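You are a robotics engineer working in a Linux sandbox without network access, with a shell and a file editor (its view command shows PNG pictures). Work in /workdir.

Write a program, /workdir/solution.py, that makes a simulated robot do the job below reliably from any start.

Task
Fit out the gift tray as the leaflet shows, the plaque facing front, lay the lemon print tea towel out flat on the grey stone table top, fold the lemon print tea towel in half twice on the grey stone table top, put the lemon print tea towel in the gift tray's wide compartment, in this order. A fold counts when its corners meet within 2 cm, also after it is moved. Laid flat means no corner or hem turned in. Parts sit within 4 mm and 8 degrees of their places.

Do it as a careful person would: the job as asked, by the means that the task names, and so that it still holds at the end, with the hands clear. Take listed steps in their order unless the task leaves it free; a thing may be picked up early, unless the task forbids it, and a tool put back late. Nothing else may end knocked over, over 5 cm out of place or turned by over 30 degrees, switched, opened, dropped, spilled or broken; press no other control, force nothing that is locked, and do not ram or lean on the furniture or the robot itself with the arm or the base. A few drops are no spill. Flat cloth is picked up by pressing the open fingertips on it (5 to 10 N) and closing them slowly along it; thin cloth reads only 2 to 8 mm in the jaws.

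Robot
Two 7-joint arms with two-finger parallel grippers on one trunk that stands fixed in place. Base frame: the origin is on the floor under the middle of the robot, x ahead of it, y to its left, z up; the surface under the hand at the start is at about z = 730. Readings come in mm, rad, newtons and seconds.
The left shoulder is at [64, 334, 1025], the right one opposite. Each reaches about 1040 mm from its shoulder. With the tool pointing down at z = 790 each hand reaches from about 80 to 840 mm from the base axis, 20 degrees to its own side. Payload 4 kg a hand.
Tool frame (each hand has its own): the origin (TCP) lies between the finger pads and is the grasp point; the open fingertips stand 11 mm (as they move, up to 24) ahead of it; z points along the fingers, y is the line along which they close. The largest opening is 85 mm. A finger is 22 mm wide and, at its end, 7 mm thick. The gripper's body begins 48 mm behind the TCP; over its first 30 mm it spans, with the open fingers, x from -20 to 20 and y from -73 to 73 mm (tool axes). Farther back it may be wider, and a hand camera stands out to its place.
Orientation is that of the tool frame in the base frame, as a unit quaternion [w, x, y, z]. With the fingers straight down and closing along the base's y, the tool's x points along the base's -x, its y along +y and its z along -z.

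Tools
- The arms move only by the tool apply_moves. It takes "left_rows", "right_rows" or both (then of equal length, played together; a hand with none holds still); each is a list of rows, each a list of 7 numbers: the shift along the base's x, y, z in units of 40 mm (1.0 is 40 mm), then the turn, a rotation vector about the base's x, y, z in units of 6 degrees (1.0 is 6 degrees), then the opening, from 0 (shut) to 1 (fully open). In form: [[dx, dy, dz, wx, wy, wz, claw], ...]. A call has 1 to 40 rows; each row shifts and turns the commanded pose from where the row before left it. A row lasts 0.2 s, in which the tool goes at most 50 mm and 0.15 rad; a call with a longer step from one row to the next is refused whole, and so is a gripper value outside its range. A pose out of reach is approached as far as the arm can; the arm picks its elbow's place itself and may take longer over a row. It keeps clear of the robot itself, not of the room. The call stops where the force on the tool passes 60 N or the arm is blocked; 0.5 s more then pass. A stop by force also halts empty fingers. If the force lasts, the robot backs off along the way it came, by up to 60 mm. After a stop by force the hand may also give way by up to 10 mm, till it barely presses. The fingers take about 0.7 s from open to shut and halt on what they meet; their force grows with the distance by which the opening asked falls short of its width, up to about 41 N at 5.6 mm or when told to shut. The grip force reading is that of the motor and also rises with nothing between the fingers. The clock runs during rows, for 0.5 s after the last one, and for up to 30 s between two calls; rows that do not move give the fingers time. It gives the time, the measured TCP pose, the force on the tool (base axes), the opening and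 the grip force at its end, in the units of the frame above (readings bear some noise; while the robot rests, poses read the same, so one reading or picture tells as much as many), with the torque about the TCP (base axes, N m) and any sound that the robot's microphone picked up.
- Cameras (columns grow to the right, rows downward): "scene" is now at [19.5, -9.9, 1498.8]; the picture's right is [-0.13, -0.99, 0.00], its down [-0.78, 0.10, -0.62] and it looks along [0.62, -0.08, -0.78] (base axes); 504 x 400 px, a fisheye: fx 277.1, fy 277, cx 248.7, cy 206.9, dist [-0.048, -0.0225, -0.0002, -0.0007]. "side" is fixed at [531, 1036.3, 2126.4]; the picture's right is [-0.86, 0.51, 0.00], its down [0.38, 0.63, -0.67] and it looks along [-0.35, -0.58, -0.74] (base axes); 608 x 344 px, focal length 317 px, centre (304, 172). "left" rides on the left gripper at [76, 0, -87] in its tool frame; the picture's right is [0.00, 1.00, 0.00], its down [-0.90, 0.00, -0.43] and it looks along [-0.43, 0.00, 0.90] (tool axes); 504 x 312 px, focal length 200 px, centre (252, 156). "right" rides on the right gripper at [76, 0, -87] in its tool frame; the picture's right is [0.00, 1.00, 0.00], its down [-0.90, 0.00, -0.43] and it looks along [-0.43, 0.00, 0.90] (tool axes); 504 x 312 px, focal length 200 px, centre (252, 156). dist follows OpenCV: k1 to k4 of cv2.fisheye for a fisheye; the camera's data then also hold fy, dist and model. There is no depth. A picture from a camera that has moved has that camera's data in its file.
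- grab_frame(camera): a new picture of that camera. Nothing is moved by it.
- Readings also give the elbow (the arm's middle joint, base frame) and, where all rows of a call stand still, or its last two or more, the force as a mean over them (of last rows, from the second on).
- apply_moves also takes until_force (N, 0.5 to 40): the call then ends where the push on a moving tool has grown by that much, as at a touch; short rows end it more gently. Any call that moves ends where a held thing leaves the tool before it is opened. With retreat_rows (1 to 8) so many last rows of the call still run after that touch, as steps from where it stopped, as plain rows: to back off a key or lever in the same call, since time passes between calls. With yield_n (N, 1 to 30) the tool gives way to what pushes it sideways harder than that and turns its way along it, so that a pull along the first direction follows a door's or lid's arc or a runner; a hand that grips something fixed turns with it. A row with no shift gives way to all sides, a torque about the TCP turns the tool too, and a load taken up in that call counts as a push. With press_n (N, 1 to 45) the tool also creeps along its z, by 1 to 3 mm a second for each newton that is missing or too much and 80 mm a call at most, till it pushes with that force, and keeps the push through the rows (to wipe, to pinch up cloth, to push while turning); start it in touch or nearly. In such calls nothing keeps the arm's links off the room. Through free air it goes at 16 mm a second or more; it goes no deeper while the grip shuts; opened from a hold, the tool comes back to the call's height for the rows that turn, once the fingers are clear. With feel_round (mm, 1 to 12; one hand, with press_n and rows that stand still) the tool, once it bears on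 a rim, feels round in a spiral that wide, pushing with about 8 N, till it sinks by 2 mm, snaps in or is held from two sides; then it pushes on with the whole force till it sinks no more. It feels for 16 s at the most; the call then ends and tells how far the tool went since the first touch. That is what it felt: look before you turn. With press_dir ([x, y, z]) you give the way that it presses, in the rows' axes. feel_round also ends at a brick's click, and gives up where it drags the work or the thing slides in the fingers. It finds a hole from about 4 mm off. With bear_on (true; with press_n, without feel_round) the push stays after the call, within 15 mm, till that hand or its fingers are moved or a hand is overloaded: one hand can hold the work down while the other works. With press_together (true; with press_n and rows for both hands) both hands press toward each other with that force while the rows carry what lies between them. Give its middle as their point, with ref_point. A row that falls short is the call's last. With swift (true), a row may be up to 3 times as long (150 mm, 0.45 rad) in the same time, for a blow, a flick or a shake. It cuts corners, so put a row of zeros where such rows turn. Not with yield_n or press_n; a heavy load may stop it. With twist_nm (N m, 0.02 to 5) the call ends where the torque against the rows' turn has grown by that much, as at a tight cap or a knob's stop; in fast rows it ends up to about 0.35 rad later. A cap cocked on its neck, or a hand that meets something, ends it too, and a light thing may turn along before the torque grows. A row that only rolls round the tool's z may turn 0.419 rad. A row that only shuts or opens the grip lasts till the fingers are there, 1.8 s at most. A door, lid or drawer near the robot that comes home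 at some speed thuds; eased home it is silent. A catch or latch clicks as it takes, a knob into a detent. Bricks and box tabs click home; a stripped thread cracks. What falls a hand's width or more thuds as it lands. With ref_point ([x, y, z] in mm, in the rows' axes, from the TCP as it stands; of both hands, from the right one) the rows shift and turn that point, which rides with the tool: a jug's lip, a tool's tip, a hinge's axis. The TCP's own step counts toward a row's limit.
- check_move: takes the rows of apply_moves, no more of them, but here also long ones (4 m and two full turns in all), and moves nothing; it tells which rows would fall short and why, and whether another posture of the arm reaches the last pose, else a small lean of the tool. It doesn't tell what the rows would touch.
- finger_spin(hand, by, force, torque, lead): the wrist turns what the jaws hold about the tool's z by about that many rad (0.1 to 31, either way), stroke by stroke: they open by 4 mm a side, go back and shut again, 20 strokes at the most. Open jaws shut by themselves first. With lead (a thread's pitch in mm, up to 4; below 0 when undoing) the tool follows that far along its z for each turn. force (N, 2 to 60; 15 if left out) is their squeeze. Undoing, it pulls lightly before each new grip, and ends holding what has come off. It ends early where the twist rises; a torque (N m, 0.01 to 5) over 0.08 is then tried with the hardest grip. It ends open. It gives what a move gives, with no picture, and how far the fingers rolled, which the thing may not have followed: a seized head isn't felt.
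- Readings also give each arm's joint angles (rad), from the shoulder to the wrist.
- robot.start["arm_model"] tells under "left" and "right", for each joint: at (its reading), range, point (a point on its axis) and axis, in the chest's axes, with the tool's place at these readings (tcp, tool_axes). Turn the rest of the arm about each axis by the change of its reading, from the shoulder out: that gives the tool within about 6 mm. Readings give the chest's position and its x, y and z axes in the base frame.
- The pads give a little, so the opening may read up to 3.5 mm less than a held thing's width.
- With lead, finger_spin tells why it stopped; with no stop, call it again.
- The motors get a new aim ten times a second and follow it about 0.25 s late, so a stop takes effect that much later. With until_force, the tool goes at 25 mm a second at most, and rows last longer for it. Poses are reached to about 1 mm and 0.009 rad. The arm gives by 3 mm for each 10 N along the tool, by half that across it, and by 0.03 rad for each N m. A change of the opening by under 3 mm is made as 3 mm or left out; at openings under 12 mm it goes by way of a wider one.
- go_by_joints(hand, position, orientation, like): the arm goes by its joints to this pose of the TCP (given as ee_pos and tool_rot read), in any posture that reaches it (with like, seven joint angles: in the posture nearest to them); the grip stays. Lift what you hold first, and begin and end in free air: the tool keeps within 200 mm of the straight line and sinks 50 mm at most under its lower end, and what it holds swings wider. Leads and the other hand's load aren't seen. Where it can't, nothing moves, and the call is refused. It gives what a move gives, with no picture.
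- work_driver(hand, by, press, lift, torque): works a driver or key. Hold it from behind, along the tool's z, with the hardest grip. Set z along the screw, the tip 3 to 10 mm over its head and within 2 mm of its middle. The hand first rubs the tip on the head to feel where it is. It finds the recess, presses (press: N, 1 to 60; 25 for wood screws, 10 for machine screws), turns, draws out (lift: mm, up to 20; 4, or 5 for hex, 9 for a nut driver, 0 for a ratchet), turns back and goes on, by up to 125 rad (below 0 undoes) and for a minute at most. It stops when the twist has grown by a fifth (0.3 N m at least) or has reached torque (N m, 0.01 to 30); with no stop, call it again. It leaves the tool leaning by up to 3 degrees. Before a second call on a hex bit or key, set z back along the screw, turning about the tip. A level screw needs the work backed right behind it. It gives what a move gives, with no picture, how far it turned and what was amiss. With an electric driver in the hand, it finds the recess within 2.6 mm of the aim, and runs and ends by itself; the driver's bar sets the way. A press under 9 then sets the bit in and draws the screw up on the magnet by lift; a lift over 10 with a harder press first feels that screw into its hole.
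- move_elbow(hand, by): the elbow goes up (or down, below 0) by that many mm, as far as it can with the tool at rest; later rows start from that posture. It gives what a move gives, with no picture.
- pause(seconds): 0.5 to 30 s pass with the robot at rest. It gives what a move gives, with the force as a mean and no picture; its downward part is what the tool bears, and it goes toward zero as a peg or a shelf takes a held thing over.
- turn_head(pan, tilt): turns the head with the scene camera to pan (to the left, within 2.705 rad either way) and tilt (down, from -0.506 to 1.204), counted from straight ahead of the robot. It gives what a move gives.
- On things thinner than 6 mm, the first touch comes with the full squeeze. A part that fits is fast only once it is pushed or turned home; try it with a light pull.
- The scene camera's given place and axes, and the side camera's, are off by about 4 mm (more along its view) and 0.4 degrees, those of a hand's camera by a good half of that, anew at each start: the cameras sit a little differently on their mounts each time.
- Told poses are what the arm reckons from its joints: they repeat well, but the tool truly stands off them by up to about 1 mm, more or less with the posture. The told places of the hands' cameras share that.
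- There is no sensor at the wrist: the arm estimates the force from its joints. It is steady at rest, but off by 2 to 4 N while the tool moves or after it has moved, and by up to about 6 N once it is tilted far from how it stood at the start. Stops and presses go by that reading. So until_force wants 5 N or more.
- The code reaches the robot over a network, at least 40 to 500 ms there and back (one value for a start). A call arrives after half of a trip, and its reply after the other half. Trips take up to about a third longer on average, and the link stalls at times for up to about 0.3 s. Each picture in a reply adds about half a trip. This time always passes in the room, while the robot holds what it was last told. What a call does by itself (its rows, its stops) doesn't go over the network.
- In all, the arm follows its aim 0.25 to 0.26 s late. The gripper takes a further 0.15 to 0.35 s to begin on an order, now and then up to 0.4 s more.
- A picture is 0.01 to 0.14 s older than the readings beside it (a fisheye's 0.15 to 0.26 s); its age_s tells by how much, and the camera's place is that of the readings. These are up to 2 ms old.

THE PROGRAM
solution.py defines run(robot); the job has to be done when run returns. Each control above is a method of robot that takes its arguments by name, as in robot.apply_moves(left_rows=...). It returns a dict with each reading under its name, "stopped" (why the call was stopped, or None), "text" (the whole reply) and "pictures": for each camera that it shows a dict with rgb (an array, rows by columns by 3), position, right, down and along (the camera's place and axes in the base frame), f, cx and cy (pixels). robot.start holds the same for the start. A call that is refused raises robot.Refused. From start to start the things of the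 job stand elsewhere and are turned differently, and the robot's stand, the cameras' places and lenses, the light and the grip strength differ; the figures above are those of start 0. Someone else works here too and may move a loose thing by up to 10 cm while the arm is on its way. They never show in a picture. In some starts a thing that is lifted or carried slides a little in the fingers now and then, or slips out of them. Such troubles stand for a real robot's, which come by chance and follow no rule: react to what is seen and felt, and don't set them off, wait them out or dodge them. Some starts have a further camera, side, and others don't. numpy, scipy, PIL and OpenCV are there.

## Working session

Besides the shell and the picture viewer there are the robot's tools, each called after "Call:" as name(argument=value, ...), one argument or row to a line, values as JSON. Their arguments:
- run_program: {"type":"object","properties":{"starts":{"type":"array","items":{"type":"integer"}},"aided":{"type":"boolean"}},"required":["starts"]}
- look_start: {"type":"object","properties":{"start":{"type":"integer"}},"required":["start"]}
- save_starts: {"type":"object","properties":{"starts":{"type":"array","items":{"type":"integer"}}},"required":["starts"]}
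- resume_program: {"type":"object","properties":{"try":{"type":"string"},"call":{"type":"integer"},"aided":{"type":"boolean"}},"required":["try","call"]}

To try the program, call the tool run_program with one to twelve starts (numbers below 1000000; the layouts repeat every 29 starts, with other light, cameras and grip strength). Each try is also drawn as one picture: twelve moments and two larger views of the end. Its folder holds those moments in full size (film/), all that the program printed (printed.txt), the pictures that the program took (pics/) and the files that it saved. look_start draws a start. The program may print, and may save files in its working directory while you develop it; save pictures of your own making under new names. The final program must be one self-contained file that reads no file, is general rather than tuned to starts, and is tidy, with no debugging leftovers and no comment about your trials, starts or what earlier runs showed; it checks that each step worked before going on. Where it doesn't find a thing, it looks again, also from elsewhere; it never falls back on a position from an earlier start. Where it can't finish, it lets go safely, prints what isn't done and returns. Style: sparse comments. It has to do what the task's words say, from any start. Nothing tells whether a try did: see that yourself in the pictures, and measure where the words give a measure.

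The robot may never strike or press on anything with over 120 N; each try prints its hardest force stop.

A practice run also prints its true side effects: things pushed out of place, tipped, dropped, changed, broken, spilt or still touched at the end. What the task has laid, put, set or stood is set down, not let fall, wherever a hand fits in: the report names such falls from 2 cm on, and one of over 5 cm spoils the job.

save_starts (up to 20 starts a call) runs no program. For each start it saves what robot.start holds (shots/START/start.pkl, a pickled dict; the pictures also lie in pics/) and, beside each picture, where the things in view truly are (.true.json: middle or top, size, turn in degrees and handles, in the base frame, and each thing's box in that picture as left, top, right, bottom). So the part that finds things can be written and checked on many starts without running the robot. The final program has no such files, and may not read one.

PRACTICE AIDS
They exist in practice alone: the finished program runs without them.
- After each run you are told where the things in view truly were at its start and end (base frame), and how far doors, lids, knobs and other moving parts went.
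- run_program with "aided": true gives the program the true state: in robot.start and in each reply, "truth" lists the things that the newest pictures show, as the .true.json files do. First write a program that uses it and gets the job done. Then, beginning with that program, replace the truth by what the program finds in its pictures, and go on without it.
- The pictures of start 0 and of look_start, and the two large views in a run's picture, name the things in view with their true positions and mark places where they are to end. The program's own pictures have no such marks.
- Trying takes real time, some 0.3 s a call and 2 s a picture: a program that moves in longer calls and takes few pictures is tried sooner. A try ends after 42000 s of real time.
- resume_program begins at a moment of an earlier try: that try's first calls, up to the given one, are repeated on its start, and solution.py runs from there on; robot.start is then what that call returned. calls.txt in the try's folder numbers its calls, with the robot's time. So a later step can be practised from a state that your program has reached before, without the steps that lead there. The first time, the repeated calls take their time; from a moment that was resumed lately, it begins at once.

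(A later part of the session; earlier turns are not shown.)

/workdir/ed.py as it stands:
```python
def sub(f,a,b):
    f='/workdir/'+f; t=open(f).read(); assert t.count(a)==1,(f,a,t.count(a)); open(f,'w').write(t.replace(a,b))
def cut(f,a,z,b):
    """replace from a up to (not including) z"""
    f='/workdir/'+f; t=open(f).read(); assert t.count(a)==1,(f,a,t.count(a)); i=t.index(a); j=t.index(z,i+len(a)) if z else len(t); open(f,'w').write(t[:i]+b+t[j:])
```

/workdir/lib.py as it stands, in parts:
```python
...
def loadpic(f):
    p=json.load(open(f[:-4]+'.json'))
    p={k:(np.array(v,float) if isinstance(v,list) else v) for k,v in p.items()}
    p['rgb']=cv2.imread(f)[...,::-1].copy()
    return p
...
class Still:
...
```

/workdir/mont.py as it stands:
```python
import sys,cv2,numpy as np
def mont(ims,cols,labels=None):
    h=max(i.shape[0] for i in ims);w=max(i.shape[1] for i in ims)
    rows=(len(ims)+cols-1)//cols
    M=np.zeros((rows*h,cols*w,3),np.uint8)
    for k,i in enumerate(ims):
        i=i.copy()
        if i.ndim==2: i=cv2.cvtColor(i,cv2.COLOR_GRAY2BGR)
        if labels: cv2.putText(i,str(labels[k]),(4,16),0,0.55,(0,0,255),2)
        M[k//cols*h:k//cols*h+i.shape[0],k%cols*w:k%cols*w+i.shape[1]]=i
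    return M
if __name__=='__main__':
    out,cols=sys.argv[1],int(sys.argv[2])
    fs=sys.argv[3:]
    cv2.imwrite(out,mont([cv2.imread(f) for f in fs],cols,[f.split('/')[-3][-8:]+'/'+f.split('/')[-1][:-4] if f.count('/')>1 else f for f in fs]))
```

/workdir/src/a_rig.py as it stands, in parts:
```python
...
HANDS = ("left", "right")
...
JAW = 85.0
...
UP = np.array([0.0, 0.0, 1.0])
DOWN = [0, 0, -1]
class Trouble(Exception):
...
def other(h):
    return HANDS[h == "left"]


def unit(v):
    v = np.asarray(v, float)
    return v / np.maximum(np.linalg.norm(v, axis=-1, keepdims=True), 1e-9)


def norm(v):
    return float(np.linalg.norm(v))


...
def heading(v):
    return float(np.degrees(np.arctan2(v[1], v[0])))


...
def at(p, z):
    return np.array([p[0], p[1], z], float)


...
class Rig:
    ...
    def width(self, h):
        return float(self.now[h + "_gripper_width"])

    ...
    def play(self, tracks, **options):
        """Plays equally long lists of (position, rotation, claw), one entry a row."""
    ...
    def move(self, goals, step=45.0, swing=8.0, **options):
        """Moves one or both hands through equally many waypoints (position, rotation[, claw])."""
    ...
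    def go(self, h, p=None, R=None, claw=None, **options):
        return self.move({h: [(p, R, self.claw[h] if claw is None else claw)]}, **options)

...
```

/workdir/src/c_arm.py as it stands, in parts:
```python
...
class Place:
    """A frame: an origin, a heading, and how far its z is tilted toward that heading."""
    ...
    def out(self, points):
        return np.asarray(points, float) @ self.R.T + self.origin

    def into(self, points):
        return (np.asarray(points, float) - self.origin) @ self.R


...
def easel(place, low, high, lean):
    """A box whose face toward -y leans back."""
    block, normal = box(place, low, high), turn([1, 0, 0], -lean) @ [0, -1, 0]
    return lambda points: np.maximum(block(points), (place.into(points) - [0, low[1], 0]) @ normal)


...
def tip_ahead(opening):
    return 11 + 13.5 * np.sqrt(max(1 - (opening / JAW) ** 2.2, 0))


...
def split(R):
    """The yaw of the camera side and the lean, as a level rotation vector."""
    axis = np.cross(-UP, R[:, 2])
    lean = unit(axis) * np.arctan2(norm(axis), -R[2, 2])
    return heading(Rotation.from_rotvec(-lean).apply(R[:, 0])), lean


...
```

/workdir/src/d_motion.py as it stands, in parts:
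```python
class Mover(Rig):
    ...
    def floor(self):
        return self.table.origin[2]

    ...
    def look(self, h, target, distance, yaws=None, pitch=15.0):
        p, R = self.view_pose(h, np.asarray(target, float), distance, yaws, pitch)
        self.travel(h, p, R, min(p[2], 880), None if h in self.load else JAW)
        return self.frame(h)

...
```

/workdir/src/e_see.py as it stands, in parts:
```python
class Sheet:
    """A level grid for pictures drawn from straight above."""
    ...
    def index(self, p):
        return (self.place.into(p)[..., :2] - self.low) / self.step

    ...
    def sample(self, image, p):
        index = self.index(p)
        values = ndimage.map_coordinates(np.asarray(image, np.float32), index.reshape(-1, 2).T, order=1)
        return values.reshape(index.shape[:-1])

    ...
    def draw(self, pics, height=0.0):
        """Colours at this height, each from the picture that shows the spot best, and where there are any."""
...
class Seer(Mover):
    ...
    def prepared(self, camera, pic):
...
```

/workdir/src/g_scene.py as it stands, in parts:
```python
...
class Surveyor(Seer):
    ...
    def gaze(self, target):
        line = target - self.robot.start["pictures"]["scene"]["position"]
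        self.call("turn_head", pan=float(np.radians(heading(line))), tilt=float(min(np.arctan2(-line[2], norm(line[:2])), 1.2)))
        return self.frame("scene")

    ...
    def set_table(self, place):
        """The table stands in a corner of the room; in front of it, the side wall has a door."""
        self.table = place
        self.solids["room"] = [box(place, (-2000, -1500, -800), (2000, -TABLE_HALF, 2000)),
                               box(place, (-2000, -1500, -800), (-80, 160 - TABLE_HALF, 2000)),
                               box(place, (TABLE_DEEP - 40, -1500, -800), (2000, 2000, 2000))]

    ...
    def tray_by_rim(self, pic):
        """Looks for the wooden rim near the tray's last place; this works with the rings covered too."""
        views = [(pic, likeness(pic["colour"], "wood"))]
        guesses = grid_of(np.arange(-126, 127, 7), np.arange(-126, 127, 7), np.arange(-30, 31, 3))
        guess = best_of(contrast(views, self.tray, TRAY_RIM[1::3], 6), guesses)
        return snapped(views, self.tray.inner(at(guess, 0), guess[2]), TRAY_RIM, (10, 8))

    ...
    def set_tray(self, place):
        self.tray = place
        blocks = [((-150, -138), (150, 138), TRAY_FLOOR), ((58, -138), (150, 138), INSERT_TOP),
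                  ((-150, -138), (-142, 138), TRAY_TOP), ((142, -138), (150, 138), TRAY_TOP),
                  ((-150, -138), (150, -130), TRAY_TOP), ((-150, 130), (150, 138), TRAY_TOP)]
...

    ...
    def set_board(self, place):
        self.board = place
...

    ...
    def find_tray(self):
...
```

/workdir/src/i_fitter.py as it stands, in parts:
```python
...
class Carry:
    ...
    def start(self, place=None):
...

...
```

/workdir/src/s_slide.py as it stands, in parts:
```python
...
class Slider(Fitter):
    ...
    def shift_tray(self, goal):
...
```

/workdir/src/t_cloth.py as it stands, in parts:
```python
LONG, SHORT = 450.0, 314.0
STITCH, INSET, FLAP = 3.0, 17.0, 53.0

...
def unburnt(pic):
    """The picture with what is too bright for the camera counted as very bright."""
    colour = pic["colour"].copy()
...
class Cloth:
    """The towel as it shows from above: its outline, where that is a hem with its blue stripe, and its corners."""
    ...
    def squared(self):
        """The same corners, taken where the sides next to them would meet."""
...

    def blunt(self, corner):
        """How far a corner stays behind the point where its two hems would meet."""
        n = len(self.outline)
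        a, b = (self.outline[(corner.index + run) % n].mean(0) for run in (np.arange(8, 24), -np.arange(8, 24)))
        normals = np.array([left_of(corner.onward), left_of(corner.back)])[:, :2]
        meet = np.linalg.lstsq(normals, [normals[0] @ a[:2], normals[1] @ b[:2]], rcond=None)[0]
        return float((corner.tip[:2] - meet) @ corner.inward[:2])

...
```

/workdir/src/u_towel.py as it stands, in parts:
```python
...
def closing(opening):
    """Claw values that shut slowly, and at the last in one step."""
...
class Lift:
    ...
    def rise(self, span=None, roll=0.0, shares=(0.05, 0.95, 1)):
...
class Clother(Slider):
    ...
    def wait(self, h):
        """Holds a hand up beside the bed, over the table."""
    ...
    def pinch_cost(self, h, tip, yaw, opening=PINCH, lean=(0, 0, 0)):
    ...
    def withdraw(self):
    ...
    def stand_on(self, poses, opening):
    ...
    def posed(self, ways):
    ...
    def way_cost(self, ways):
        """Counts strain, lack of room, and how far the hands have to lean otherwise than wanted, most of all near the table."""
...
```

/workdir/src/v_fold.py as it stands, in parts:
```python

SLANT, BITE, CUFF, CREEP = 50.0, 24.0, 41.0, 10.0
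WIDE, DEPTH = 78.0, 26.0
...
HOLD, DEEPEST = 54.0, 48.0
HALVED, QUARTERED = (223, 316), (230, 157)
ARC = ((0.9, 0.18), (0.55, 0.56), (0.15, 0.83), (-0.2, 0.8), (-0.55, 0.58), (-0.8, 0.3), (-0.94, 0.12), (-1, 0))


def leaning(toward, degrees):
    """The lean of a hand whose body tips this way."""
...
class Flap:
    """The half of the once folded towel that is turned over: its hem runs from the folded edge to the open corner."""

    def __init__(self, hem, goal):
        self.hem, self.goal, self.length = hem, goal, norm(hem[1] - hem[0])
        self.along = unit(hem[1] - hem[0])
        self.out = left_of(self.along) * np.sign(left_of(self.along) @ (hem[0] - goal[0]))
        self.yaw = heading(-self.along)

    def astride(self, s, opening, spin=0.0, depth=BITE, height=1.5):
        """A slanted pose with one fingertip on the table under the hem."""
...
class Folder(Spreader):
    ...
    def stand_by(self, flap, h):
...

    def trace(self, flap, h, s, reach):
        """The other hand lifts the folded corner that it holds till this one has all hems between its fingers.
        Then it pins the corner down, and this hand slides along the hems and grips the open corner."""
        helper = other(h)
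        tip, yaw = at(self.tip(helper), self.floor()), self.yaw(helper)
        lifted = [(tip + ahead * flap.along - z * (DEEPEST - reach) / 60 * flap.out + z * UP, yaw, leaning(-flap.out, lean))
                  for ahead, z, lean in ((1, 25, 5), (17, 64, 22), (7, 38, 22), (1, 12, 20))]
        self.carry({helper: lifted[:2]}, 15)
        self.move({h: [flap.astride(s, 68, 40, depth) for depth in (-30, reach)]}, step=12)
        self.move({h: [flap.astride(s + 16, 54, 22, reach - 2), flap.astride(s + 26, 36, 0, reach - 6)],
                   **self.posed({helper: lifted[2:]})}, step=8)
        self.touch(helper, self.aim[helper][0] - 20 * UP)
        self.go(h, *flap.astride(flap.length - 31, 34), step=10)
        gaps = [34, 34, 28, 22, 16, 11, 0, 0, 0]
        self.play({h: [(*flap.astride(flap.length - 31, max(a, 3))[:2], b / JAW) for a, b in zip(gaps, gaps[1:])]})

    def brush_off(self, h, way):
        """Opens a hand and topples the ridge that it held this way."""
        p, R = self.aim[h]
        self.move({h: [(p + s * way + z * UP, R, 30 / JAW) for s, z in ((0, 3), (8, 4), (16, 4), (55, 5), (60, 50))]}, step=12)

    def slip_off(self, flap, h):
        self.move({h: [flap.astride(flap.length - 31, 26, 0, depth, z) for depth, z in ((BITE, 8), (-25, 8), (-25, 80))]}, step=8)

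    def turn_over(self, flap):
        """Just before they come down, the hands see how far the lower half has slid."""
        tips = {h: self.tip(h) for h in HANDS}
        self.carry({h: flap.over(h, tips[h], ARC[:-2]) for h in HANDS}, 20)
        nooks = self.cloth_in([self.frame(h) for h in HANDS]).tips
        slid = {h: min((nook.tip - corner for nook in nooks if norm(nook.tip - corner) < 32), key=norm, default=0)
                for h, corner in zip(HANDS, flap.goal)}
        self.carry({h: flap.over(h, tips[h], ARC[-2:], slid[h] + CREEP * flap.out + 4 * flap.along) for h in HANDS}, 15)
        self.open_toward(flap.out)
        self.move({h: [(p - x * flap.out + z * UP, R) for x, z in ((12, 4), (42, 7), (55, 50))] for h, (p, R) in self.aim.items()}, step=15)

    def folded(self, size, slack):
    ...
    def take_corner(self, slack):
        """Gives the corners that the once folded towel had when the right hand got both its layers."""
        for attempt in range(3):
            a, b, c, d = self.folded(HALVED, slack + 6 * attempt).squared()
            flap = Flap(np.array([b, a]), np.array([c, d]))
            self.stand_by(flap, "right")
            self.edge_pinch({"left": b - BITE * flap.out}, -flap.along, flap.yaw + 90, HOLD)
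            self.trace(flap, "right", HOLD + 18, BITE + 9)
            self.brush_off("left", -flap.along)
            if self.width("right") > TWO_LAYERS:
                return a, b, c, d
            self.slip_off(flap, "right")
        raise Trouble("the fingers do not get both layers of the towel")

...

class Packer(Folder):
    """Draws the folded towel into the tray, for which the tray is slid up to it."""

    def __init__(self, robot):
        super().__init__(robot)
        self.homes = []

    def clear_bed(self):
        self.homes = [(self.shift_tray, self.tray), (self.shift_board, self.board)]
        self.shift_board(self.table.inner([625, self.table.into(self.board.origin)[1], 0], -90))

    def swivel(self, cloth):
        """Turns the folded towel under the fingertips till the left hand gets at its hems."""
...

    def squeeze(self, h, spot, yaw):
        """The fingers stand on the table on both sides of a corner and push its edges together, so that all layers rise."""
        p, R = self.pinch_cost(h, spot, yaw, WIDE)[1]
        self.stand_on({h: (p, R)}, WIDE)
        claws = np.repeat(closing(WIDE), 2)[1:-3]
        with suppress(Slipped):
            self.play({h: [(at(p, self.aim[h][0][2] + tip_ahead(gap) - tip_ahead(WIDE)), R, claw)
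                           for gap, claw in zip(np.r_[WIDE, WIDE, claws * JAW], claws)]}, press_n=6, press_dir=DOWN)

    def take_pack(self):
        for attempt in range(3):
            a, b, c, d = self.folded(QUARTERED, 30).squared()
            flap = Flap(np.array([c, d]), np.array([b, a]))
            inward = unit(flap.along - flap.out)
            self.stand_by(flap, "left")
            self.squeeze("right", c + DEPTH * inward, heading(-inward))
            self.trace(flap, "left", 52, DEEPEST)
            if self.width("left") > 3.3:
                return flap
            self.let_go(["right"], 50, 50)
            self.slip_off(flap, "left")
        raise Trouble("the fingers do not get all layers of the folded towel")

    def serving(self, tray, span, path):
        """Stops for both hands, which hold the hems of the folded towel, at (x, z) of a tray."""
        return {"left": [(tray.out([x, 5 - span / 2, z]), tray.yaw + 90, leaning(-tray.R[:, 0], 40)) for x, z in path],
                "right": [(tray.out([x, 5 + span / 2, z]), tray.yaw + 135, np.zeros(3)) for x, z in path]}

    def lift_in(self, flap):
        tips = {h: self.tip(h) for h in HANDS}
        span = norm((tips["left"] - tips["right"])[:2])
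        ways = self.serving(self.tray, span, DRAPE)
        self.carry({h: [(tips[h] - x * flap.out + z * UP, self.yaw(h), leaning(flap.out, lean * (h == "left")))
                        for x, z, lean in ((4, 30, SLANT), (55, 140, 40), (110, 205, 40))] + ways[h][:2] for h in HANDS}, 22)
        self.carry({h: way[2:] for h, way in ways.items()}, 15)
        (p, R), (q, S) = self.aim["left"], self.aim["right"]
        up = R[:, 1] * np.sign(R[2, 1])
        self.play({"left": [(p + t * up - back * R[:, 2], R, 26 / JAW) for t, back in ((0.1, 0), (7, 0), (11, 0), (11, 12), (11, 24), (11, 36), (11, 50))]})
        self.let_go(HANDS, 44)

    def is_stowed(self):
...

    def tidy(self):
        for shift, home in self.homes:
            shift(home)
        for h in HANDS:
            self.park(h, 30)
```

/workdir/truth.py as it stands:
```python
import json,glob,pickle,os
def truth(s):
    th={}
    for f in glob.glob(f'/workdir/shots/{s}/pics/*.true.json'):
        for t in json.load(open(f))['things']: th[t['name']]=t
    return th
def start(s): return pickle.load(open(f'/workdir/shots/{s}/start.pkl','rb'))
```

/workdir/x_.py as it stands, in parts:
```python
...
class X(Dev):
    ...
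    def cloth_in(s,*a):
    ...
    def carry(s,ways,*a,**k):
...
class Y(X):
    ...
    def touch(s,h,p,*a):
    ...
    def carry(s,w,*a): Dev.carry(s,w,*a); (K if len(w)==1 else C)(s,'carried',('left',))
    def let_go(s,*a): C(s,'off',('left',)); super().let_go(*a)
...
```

```bash
cd /workdir; python3 - <<'E'
from ed import *
f='src/v_fold.py'
cut(f,'SLANT, BITE, CUFF, CREEP','HALVED, QUARTERED','''SLANT, BITE, EAR, CREEP = 50.0, 24.0, 31.0, 7.0
CUFF, DEEP_CUFF, STRADDLE = 41.0, 54.0, 78.0
TWO_LAYERS, FOUR_LAYERS = 2.2, 3.7
''')
sub(f,'''(-0.94, 0.12), (-1, 0))
''','''(-0.94, 0.12), (-1, 0))
INTO_TRAY = ((-70, 215), (0, 210), (14, 178), (2, 135), (-60, 60), (-95, 30))
''')
cut(f,'    def trace(self, flap, h, s, reach):','    def brush_off(','''    def trace(self, flap, h, start, end, drawn_in):
        """The other hand lifts the folded corner that it holds till this one has all hems between its fingers.
        Then it pins the corner down, and this hand slides along the hems and grips them by the open corner."""
        helper, depth = other(h), BITE + 9 + drawn_in
        tip, yaw = at(self.tip(helper), self.floor()), self.yaw(helper)
        lifted = [(tip + (ahead + drawn_in / 3) * flap.along + z * (UP - (15 - drawn_in) / 60 * flap.out), yaw, leaning(-flap.out, lean))
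                  for ahead, z, lean in ((1, 25, 5), (17, 64, 22), (7, 38, 22), (1, 12, 20))]
        self.carry({helper: lifted[:2]}, 15)
        self.move({h: [flap.astride(start, 68, 40, -30), flap.astride(start, 68, 40, depth)]}, step=12)
        self.move({h: [flap.astride(start + 16, 54, 22, depth - 2), flap.astride(start + 26, 36, 0, depth - 6)],
                   **self.posed({helper: lifted[2:]})}, step=8)
        self.touch(helper, self.aim[helper][0] - 20 * UP)
        self.go(h, *flap.astride(end, 34), step=10)
        gaps = [34, 34, 28, 22, 16, 11, 0, 0, 0]
        self.play({h: [(*flap.astride(end, max(a, 3))[:2], b / JAW) for a, b in zip(gaps, gaps[1:])]})

''')
cut(f,'    def slip_off(','    def turn_over(','''    def slip_off(self, h):
        """A slanted hand raises its upper finger and draws back from under the cloth."""
        p, R = self.aim[h]
        up = R[:, 1] * np.sign(R[2, 1])
        steps = ((0.1, 0), (7, 0), (11, 0), (11, 12), (11, 24), (11, 36), (11, 50), (11, 70))
        self.play({h: [(p + rise * up - back * R[:, 2], R, 26 / JAW) for rise, back in steps]})

''')
sub(f,'''flap.yaw + 90, HOLD)
            self.trace(flap, "right", HOLD + 18, BITE + 9)''','''flap.yaw + 90, DEEP_CUFF)
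            self.trace(flap, "right", DEEP_CUFF + 18, flap.length - EAR, 0)''')
sub(f,'self.slip_off(flap, "right")','self.slip_off("right")')
cut(f,'class Packer(Folder):','    def __init__','''class Packer(Folder):
    """Lays the folded towel in the tray, which is slid within reach of both hands for that."""

''')
cut(f,'    def squeeze(self, h, spot, yaw):','    def tidy(','''    def squeeze(self, h, spot, yaw):
        """The fingers stand on the table on both sides of a corner and push its edges together, so that all layers rise."""
        p, R = self.pinch_cost(h, spot, yaw, STRADDLE)[1]
        self.stand_on({h: (p, R)}, STRADDLE)
        claws = np.repeat(closing(STRADDLE), 2)[1:-3]
        with suppress(Slipped):
            self.play({h: [(at(p, self.aim[h][0][2] + tip_ahead(gap) - tip_ahead(STRADDLE)), R, claw)
                           for gap, claw in zip(np.r_[STRADDLE, STRADDLE, claws * JAW], claws)]}, press_n=6, press_dir=DOWN)

    def take_pack(self):
        """The right hand takes the folded corner, the left all four open ones."""
        for attempt in range(4):
            a, b, c, d = self.folded(QUARTERED, 30).squared()
            flap = Flap(np.array([c, d]), np.array([b, a]))
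            inward = unit(flap.along - flap.out)
            self.stand_by(flap, "left")
            with suppress(Slipped):
                self.squeeze("right", c + (26 + 2 * attempt) * inward, heading(-inward))
                self.trace(flap, "left", 62, flap.length - EAR - 5, 15)
                if self.width("left") > FOUR_LAYERS and self.width("right") > TWO_LAYERS:
                    return flap
            self.let_go(["right"], 50, 50)
            self.slip_off("left")
        raise Trouble("the fingers do not get all layers of the folded towel")

    def serving(self, span):
        """The stops at which the hands, this far apart on the hems, lay the towel down from the divider on."""
        tray = self.tray
        return {"left": [(tray.out([x, 7 - span / 2, z]), tray.yaw + 90, leaning(-tray.R[:, 0], 40)) for x, z in INTO_TRAY],
                "right": [(tray.out([x, 7 + span / 2, z]), tray.yaw + 135, np.zeros(3)) for x, z in INTO_TRAY]}

    def lift_in(self, flap):
        tips = {h: self.tip(h) for h in HANDS}
        place, _, rim = self.tray_by_rim(self.gaze(self.tray.origin))
        if rim.mean() > 0.38 and norm(place.origin - self.tray.origin) > 22:
            self.set_tray(place)
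        ways = self.serving(norm((tips["left"] - tips["right"])[:2]))
        self.carry({h: [(tips[h] - x * flap.out + z * UP, self.yaw(h), leaning(flap.out, lean * (h == "left")))
                        for x, z, lean in ((4, 30, SLANT), (55, 140, 40), (110, 205, 40))] + ways[h][:2] for h in HANDS}, 22)
        self.carry({h: way[2:] for h, way in ways.items()}, 15)
        self.slip_off("left")
        self.let_go(HANDS, 44)

    def is_stowed(self):
        self.withdraw()
        self.wait("left")
        pic = self.look("right", self.tray.out([-46, 0, 0]), 360, self.tray.yaw + np.array([90, 75, 105]))
        sheet = Sheet(self.tray, (-330, -260), (200, 260), 1.5)
        cloth = Cloth(sheet, *sheet.draw([unburnt(pic)], 12), True)
        spots = self.tray.into(sheet.points[cloth.mask])[:, :2]
        return (abs(spots - (-46, 0)) < (103, 136)).all(1).mean() > 0.9

    def stow(self):
        self.swivel(self.folded(QUARTERED, 30))
        self.find_tray()
        if self.way_cost(self.serving(175)) > 0.75:
            self.shift_tray(Place([470, -420, self.floor()], -90))
        self.lift_in(self.take_pack())
        if not self.is_stowed():
            raise Trouble("the towel does not lie in the wide compartment")

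''')
sub('src/t_cloth.py','''    def blunt(self, corner):''','''    def recess(self, k):
        """How far the corner of the top layer, known by its stripe, stays behind this one of the four outermost."""
        corner, after, _, before = np.roll(self.squared(), -k, 0)
        ways, depths, offsets = unit([before - corner, after - corner]), np.arange(5, 62.0), []
        for way, inward in zip(ways, ways[::-1]):
            share = self.sheet.sample(self.stripe, corner + depths[:, None, None] * inward + np.arange(36, 68.0)[:, None] * way).mean(1)
            offsets.append(max(depths[share > 0.45], default=np.inf) - STRIPE)
        return np.array(offsets)

    def blunt(self, corner):''')
sub('src/t_cloth.py','STITCH, INSET, FLAP = 3.0, 17.0, 53.0','STITCH, STRIPE, INSET, FLAP = 3.0, 16.0, 17.0, 53.0')
E
cat t38.py | head -30; grep -n "def replay" -A22 lib.py | head -50
```

```text
"""t38.py RUN first last: fingertips in the tray's frame"""
from lib import *
Lg=pickle.load(open(f'runs/{sys.argv[1]}/log.pkl','rb')); a,b=map(int,sys.argv[2:4])
st=[e[2]['state'] for e in Lg[:a] if 'state' in e[2]][-1]; T=Place(*st['tray']); I=lambda v:str(np.round(v).astype(int).tolist()).replace(' ','')
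for i in range(a-1,b):
    e=Lg[i][2]; t=[o for o in e.get('truth') or [] if 'towel' in o['name']]
    if Lg[i][0]=='grab_frame' and t: print(i+1,I(T.into(np.array(t[0]['own_corners']))),I(T.into(np.array(t[0]['corners']))))
    if 'left_ee_pos' not in e: continue
    o=[]
    for h in HANDS:
        w,x,y,z=e[h+'_tool_rot']; R=Rotation.from_quat([x,y,z,w]).as_matrix(); o+=[I(T.into(np.array(e[h+'_ee_pos'])+23*R[:,2])),e[h+'_gripper_width'],I(e[h+'_contact_force'][2])]
    print(i+1,*o)
22:def replay(run,cls,s=None):
23-    """yields (g, camera, prepared picture, log entry) for each grab_frame of a run"""
24-    s=int(run.split('start')[1]) if s is None else s; g=cls(Still(start(s%29))); L=pickle.load(open(f'/workdir/runs/{run}/log.pkl','rb'))
25-    fs=[f for f in sorted(glob.glob(f'/workdir/runs/{run}/pics/*.png')) if not os.path.basename(f).startswith('000')]; k=0; out=[]
26-    for e in L:
27-        g.now.update(e[2])
28-        if e[0]=='grab_frame':
29-            if k<len(fs): out.append((e[1]['camera'],fs[k],dict(g.now),e))
30-            k+=1
31-    return g,out
32-def prep(g,o): g.now=o[2]; return g.prepared(o[0],loadpic(o[1]))
33-def err(a,b): return np.r_[b.into(a.origin)[:2],wrap(a.yaw-b.yaw)].round(1).tolist() if a is not None else None
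34-def plc(o): return Place(at(o['centre'],730),o['yaw'])
35-NAMES={'divider':'tray divider','plaque':'gift plaque','candle':'citrus candle','green cup':'green gift cup','yellow cup':'yellow gift cup','blue cup':'blue gift cup'}
36-def tagged(run,cls=None):
37-    """(g, tag, prepared picture getter, truth) for the right camera's pictures of an aided tray run"""
38-    s=int(run.split('start')[1]); g,F=replay(run,cls or Finder); g.set_table(tbl(s)); L=pickle.load(open(f'/workdir/runs/{run}/log.pkl','rb'))
39-    g.mount=next((e[2]['mount'] for e in L if 'mount' in e[2]),np.zeros(6)); T=dict(truth(s%29))
40-    for o in F:
41-        T.update({t['name']:t for t in o[3][2].get('truth',[])})
42-        if o[0]!='right': continue
43-        g.set_tray(plc(T['wooden gift tray'])); g.set_board(plc(T['cup board']))
44-        if 'right' not in g.grey: prep(g,o)
```

```bash
cd /workdir; cat >> lib.py <<'E'
L1=lambda v,n=0:str(np.round(np.nan_to_num(v,posinf=99),n).astype(int if n==0 else float).tolist()).replace(' ','')
def towel_view(run,call):
    """(g, prepared picture, true corners) of a grab in the towel part of an aided run"""
    s=int(run.split('start')[1].split('_')[0]); Lg=pickle.load(open(f'/workdir/runs/{run}/log.pkl','rb'))
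    fs=[f for f in sorted(glob.glob(f'/workdir/runs/{run}/pics/*.png')) if not os.path.basename(f).startswith('000')]
    idx=[i+1 for i,e in enumerate(Lg) if e[0]=='grab_frame']; fs=fs[-len(idx):]; g=Packer(Still(start(s%29)))
    for e in Lg[:call]: g.now.update(e[2])
    e=Lg[call-1]; S=e[2]['state']; g.set_table(Place(*S['table'])); g.set_tray(Place(*S['tray'])); g.set_board(Place(*S['board'])); g.leaflet=Place(*S['leaflet'])
    g.solids["leaflet"]=[easel(g.leaflet,(-215,-104,-50),(215,96,270),26)]; g.mount=np.array(S['mount'],float); g.grey={k:np.array(v) for k,v in S['grey'].items()}; g.pack=S.get('pack') and Place(*S['pack'])
    t=[o for o in e[2].get('truth') or [] if 'towel' in o['name']]
    return g,g.prepared(e[1]['camera'],loadpic(fs[idx.index(call)])),np.array(t[0]['own_corners']) if t else None
E
python3 - <<'E'
from lib import *
for run,call,k in (('067',3,0),('067',3,3),('067',23,0),('066',25,0),('049',52,0),('067',43,3),('066',45,3),('049',72,3),('069',10,3),('047',74,3)):
    g,pic,T=towel_view(run+'_start66',call); c=g.cloth_in([pic]); q=np.roll(c.squared(),-k,0); ways=unit([q[1]-q[0],q[3]-q[0]])
    print(run,call,k,L1(c.recess(k)),[L1((t-q[0])@ways.T) for t in T if norm(t-q[0])<100])
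E
```

```text
067 3 0 [-3,2] ['[0,3]', '[6,0]']
067 3 3 [-2,-2] ['[2,5]', '[-1,1]']
067 23 0 [0,99] ['[17,-39]', '[17,-38]']
066 25 0 [8,99] ['[0,-9]', '[-18,-30]']
049 52 0 [99,99] ['[0,-34]', '[-14,-30]']
067 43 3 [-1,-2] ['[-5,0]', '[4,-3]', '[2,2]', '[0,-2]']
066 45 3 [15,6] ['[40,15]', '[17,3]', '[-3,-1]', '[3,-5]']
049 72 3 [5,-3] ['[-4,8]', '[12,-4]', '[2,9]', '[0,5]']
069 10 3 [-1,-3] ['[-3,-1]', '[6,-4]', '[4,0]', '[2,-3]']
047 74 3 [0,-3] ['[-4,2]', '[6,-3]', '[2,8]', '[0,5]']
```

```bash
cd /workdir && ls && wc -l src/*.py && cat build.py && cat x7.py && cat xx.py xc.py xk.py x24.py
```

```text
__pycache__
base0.py
build.py
cl.py
cloths.py
cm.py
cp.py
cz.py
dev.py
e1.py
ed.py
ex.sh
exp_head.py
exp_towel.py
exp_tray.py
fake.py
hv.py
iktest.py
jt.py
keep
last.py
leaflets.pkl
lg.py
lg2.py
lib.py
lt.py
mont.py
old
out.txt
pics
pv.py
rf.sh
rm.sh
ro.sh
rs.sh
runs
sa.py
shots
show.py
sim
sn.py
solution.py
src
src_bak014
src_bak021
src_bak034
src_bak042
src_bak049
src_bak068
start0
summ.py
summ.txt
sv.py
sz.py
t1.py
t10.py
t11.py
t12.py
t13.py
t14.py
t15.py
t16.py
t17.py
t18.py
t19.py
t2.py
t20.py
t21.py
t22.py
t23.py
t24.py
t25.py
t26.py
t27.py
t28.py
t29.py
t3.py
t30.py
t31.py
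t32.py
t33.py
t34.py
t35.py
t36.py
t37.py
t38.py
t39.py
t4.py
t5.py
t6.py
t7.py
t8.py
t9.py
tc.py
tr.sh
truth.py
tv.py
tw.sh
v
x1.py
x10.py
x11.py
x12.py
x13.py
x14.py
x15.py
x16.py
x17.py
x18.py
x19.py
x2.py
x20.py
x21.py
x22.py
x23.py
x24.py
x25.py
x3.py
x4.py
x5.py
x6.py
x6h.py
x7.py
x8.py
x9.py
x_.py
xc.py
xk.py
xx.py
   161 src/a_rig.py
    35 src/b_cam.py
   160 src/c_arm.py
   152 src/d_motion.py
   139 src/e_see.py
    94 src/f_fit.py
   219 src/g_scene.py
   236 src/h_parts.py
   252 src/i_fitter.py
    86 src/s_slide.py
   201 src/t_cloth.py
   336 src/u_towel.py
   263 src/v_fold.py
    15 src/z_run.py
  2349 total
"""build.py EXP [RUN CALL]: solution.py from src + dev wrappers; embeds the state of RUN at CALL for a resume"""
import sys,glob,pickle,base64
txt=''.join(open(f).read() for f in sorted(glob.glob('src/[a-y]_*.py')))
state=None
if len(sys.argv)>2:
    from t8 import *
    run,call=sys.argv[2],int(sys.argv[3]); s=int(run.split('start')[1].split('_')[0]); Lg=pickle.load(open(f'runs/{run}/log.pkl','rb'))[:call]
    state=next((e[2]['state'] for e in Lg[::-1] if 'state' in e[2]),None)
    if state is None:
        g=world(s%29); f=lambda p:(p.origin.tolist(),p.yaw); _,F=replay(run,Seer); o=[o for o in F if o[0]=='right'][-4]; prep(g,o)
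        state=dict(table=f(g.table),tray=f(g.tray),board=f(g.board),leaflet=f(plc(LF[s%29])),mount=[0]*6,grey={'right':g.grey['right'].tolist()})
    st=start(s%29); state['start']={k:st[k] for k in ('arm_model','chest position','left_joint angles','right_joint angles')}; state['s']=s
txt+='\nSTATE=%r\n'%(state,)
open('solution.py','w').write(txt+''.join(open(f).read() for f in ('exp_head.py','exp_tray.py','exp_towel.py',sys.argv[1])))
def sides(c): q=c.quad(); return [round(norm(q[i]-q[(i+1)%4])) for i in range(4)]
def snaps(g,m=''):
    for h in HANDS: g.frame(h)
    P('  ',m,'c=%d'%len(LOG),gaps(g),g.width('left'),g.width('right'))
class Late(Exception): pass
class X(Dev):
    limit=3300
    def next_lay(s,c):
        if time.time()-T0>s.limit: raise Late
        return super().next_lay(c)
    def lay_pack(s,*a): snaps(s,'held'); super().lay_pack(*a)
    def play(s,tr,**k):
        r=super().play(tr,**k)
        if k.get('press_n')==6: P('   drawn',*['%s %s/%.0f'%(h,s.width(h),s.now[h+'_grasp_force']) for h in tr])
        return r
    def carry(s,ways,*a,**k):
        r=super().carry(ways,*a,**k)
        if s.pack and len(ways['left'])>3: snaps(s,'laid')
        return r
@guarded
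def run(robot):
    g=X(robot); v=int(abs(robot.start['left_ee_pos'][0])*10+abs(robot.start['right_ee_pos'][1])*10)
    try: g.fit_out()
    except Trouble as e: P('TRAY FAILED',e); g.clear_hands()
    P('DONE t',g.now['time'],'real %.0f'%(time.time()-T0)); P('TOWEL'); home=g.board; tray=g.tray
    g.shift_board(g.table.inner([625,g.table.into(home.origin)[1],0],-90)); t0=g.now['time']; g.towel=1
    try: g.spread()
    except (Late,Trouble): pass
    cloth=g.last; P('SPREAD',cloth.lies_flat(),round(g.now['time']-t0),sides(cloth))
    if cloth.area<0.85*LONG*SHORT: return
    g.first_fold(cloth); cloth=g.view_bed(g.pack.origin,380); P('FOLD1',cloth.box()[1].round(),sides(cloth),gaps(g))
    g.second_fold(cloth); cloth=g.view_bed(g.pack.origin,300); P('FOLD2',cloth.box()[1].round(),sides(cloth),gaps(g))
    g.shift_tray(g.serving_place()); cloth=g.view_bed(g.pack.origin,300)
    g.put_in_tray(cloth); g.wait('left'); g.look('right',g.tray.out([-46,0,0]),300); P('TRAY',gaps(g),L(g.tray.into(cor(g)),0))
    g.shift_tray(tray); g.shift_board(home); say(g,'HOME')
def sides(c): q=c.squared(); return [round(norm(q[i]-q[(i+1)%4])) for i in range(4)]
def snaps(g,m='',cams=('right',)):
    for h in cams: g.frame(h)
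    P('  ',m,'c=%d'%len(LOG),gaps(g),*['%s/%.0f'%(g.width(h),g.now[h+'_grasp_force']) for h in HANDS])
class Late(Exception): pass
class X(Dev):
    limit=3300
    def next_lay(s,c):
        if time.time()-T0>s.limit: raise Late
        return super().next_lay(c)
    def cloth_in(s,*a):
        c=super().cloth_in(*a)
        if s.width('left')<10>s.width('right'): cv2.imwrite('mid.png',show_cloth(c,cor(s))[:400][::-1,::-1]); s.mid=c
        return c
    def turn_over(s,f):
        tips={h:s.tip(h) for h in HANDS}; super().turn_over(f)
        P('   held',[round((f.across(t)[0]-t)@f.out) for t in tips.values()],'s',[round((t-f.hem[0])@f.along) for t in tips.values()],round(f.length),'slid',[L(min((n.tip-c for n in s.mid.tips),key=norm,default=UP)@s.pack.R[:,:2],0) for c in f.goal])
    def trace(s,*a): super().trace(*a); snaps(s,'traced')
    def edge_pinch(s,*a): super().edge_pinch(*a); snaps(s,'edge',tuple(a[0]))
    def open_toward(s,*a): super().open_toward(*a); snaps(s,'opened',('left',))
    def carry(s,ways,*a,**k):
        r=super().carry(ways,*a,**k)
        if s.pack and len(ways['left'])!=6 or s.pack and abs(s.pack.yaw)>45: snaps(s,'carried',HANDS[2-len(ways):])
        return r
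    def folded(s,size,slack):
        try: return super().folded(size,slack)
        finally: c=s.last; P('FOLD%d'%(1+(size==QUARTERED)),c.is_oblong(size,slack),sides(c),'%.2f'%(c.area/c.box()[1].prod()),gaps(s),L(s.pack.into(cor(s)),0) if size==QUARTERED and slack<30 else '',tw(s)['top_z']-730,'c=%d'%len(LOG))
    def is_stowed(s):
        t=s.tray; r=super().is_stowed(); P('TRAY',r,gaps(s),L(s.tray.into(cor(s)),0),tw(s)['top_z']-730,'moved',err(s.tray,t),'c=%d'%len(LOG)); return r
def C(g,m,cams=('right',)):
    for h in cams: g.frame(h)
    I=lambda v:str(np.round(v).astype(int).tolist()).replace(' ','')
    P(m,'c=%d'%len(LOG),gaps(g)[-1],I(g.tray.into(cor(g))),I([g.tray.into(g.pos(h)+TIP*g.rot(h)[:,2]) for h in HANDS]),*['%s/%.0f'%(g.width(h),g.now[h+'_grasp_force']) for h in HANDS])
def K(g,m,cams=HANDS):
    for h in cams: g.frame(h)
    I=lambda v:str(np.round(v).astype(int).tolist()).replace(' ','')
    P(m,'c=%d'%len(LOG),gaps(g)[:2],gaps(g)[-1],I(g.fr.into(cor(g))),I([g.fr.into(g.pos(h)+TIP*g.rot(h)[:,2]) for h in HANDS]),*['%s'%(g.width(h)) for h in HANDS])
class Y(X):
    def squeeze(s,*a): s.fr=s.pack; K(s,'before',()); super().squeeze(*a); K(s,'shut',('left',))
    def touch(s,h,p,*a):
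        r=super().touch(h,p,*a)
        if s.width(h)<10: K(s,'pin',('left',))
        return r
    def trace(s,*a): Dev.trace(s,*a); K(s,'traced',('left',))
    def carry(s,w,*a): Dev.carry(s,w,*a); (K if len(w)==1 else C)(s,'carried',('left',))
    def let_go(s,*a): C(s,'off',('left',)); super().let_go(*a)
@guarded
def run(robot):
    globals().update(PARAMS)
    g=resumed(robot,Y); g.stow(); C(g,'end',())
```

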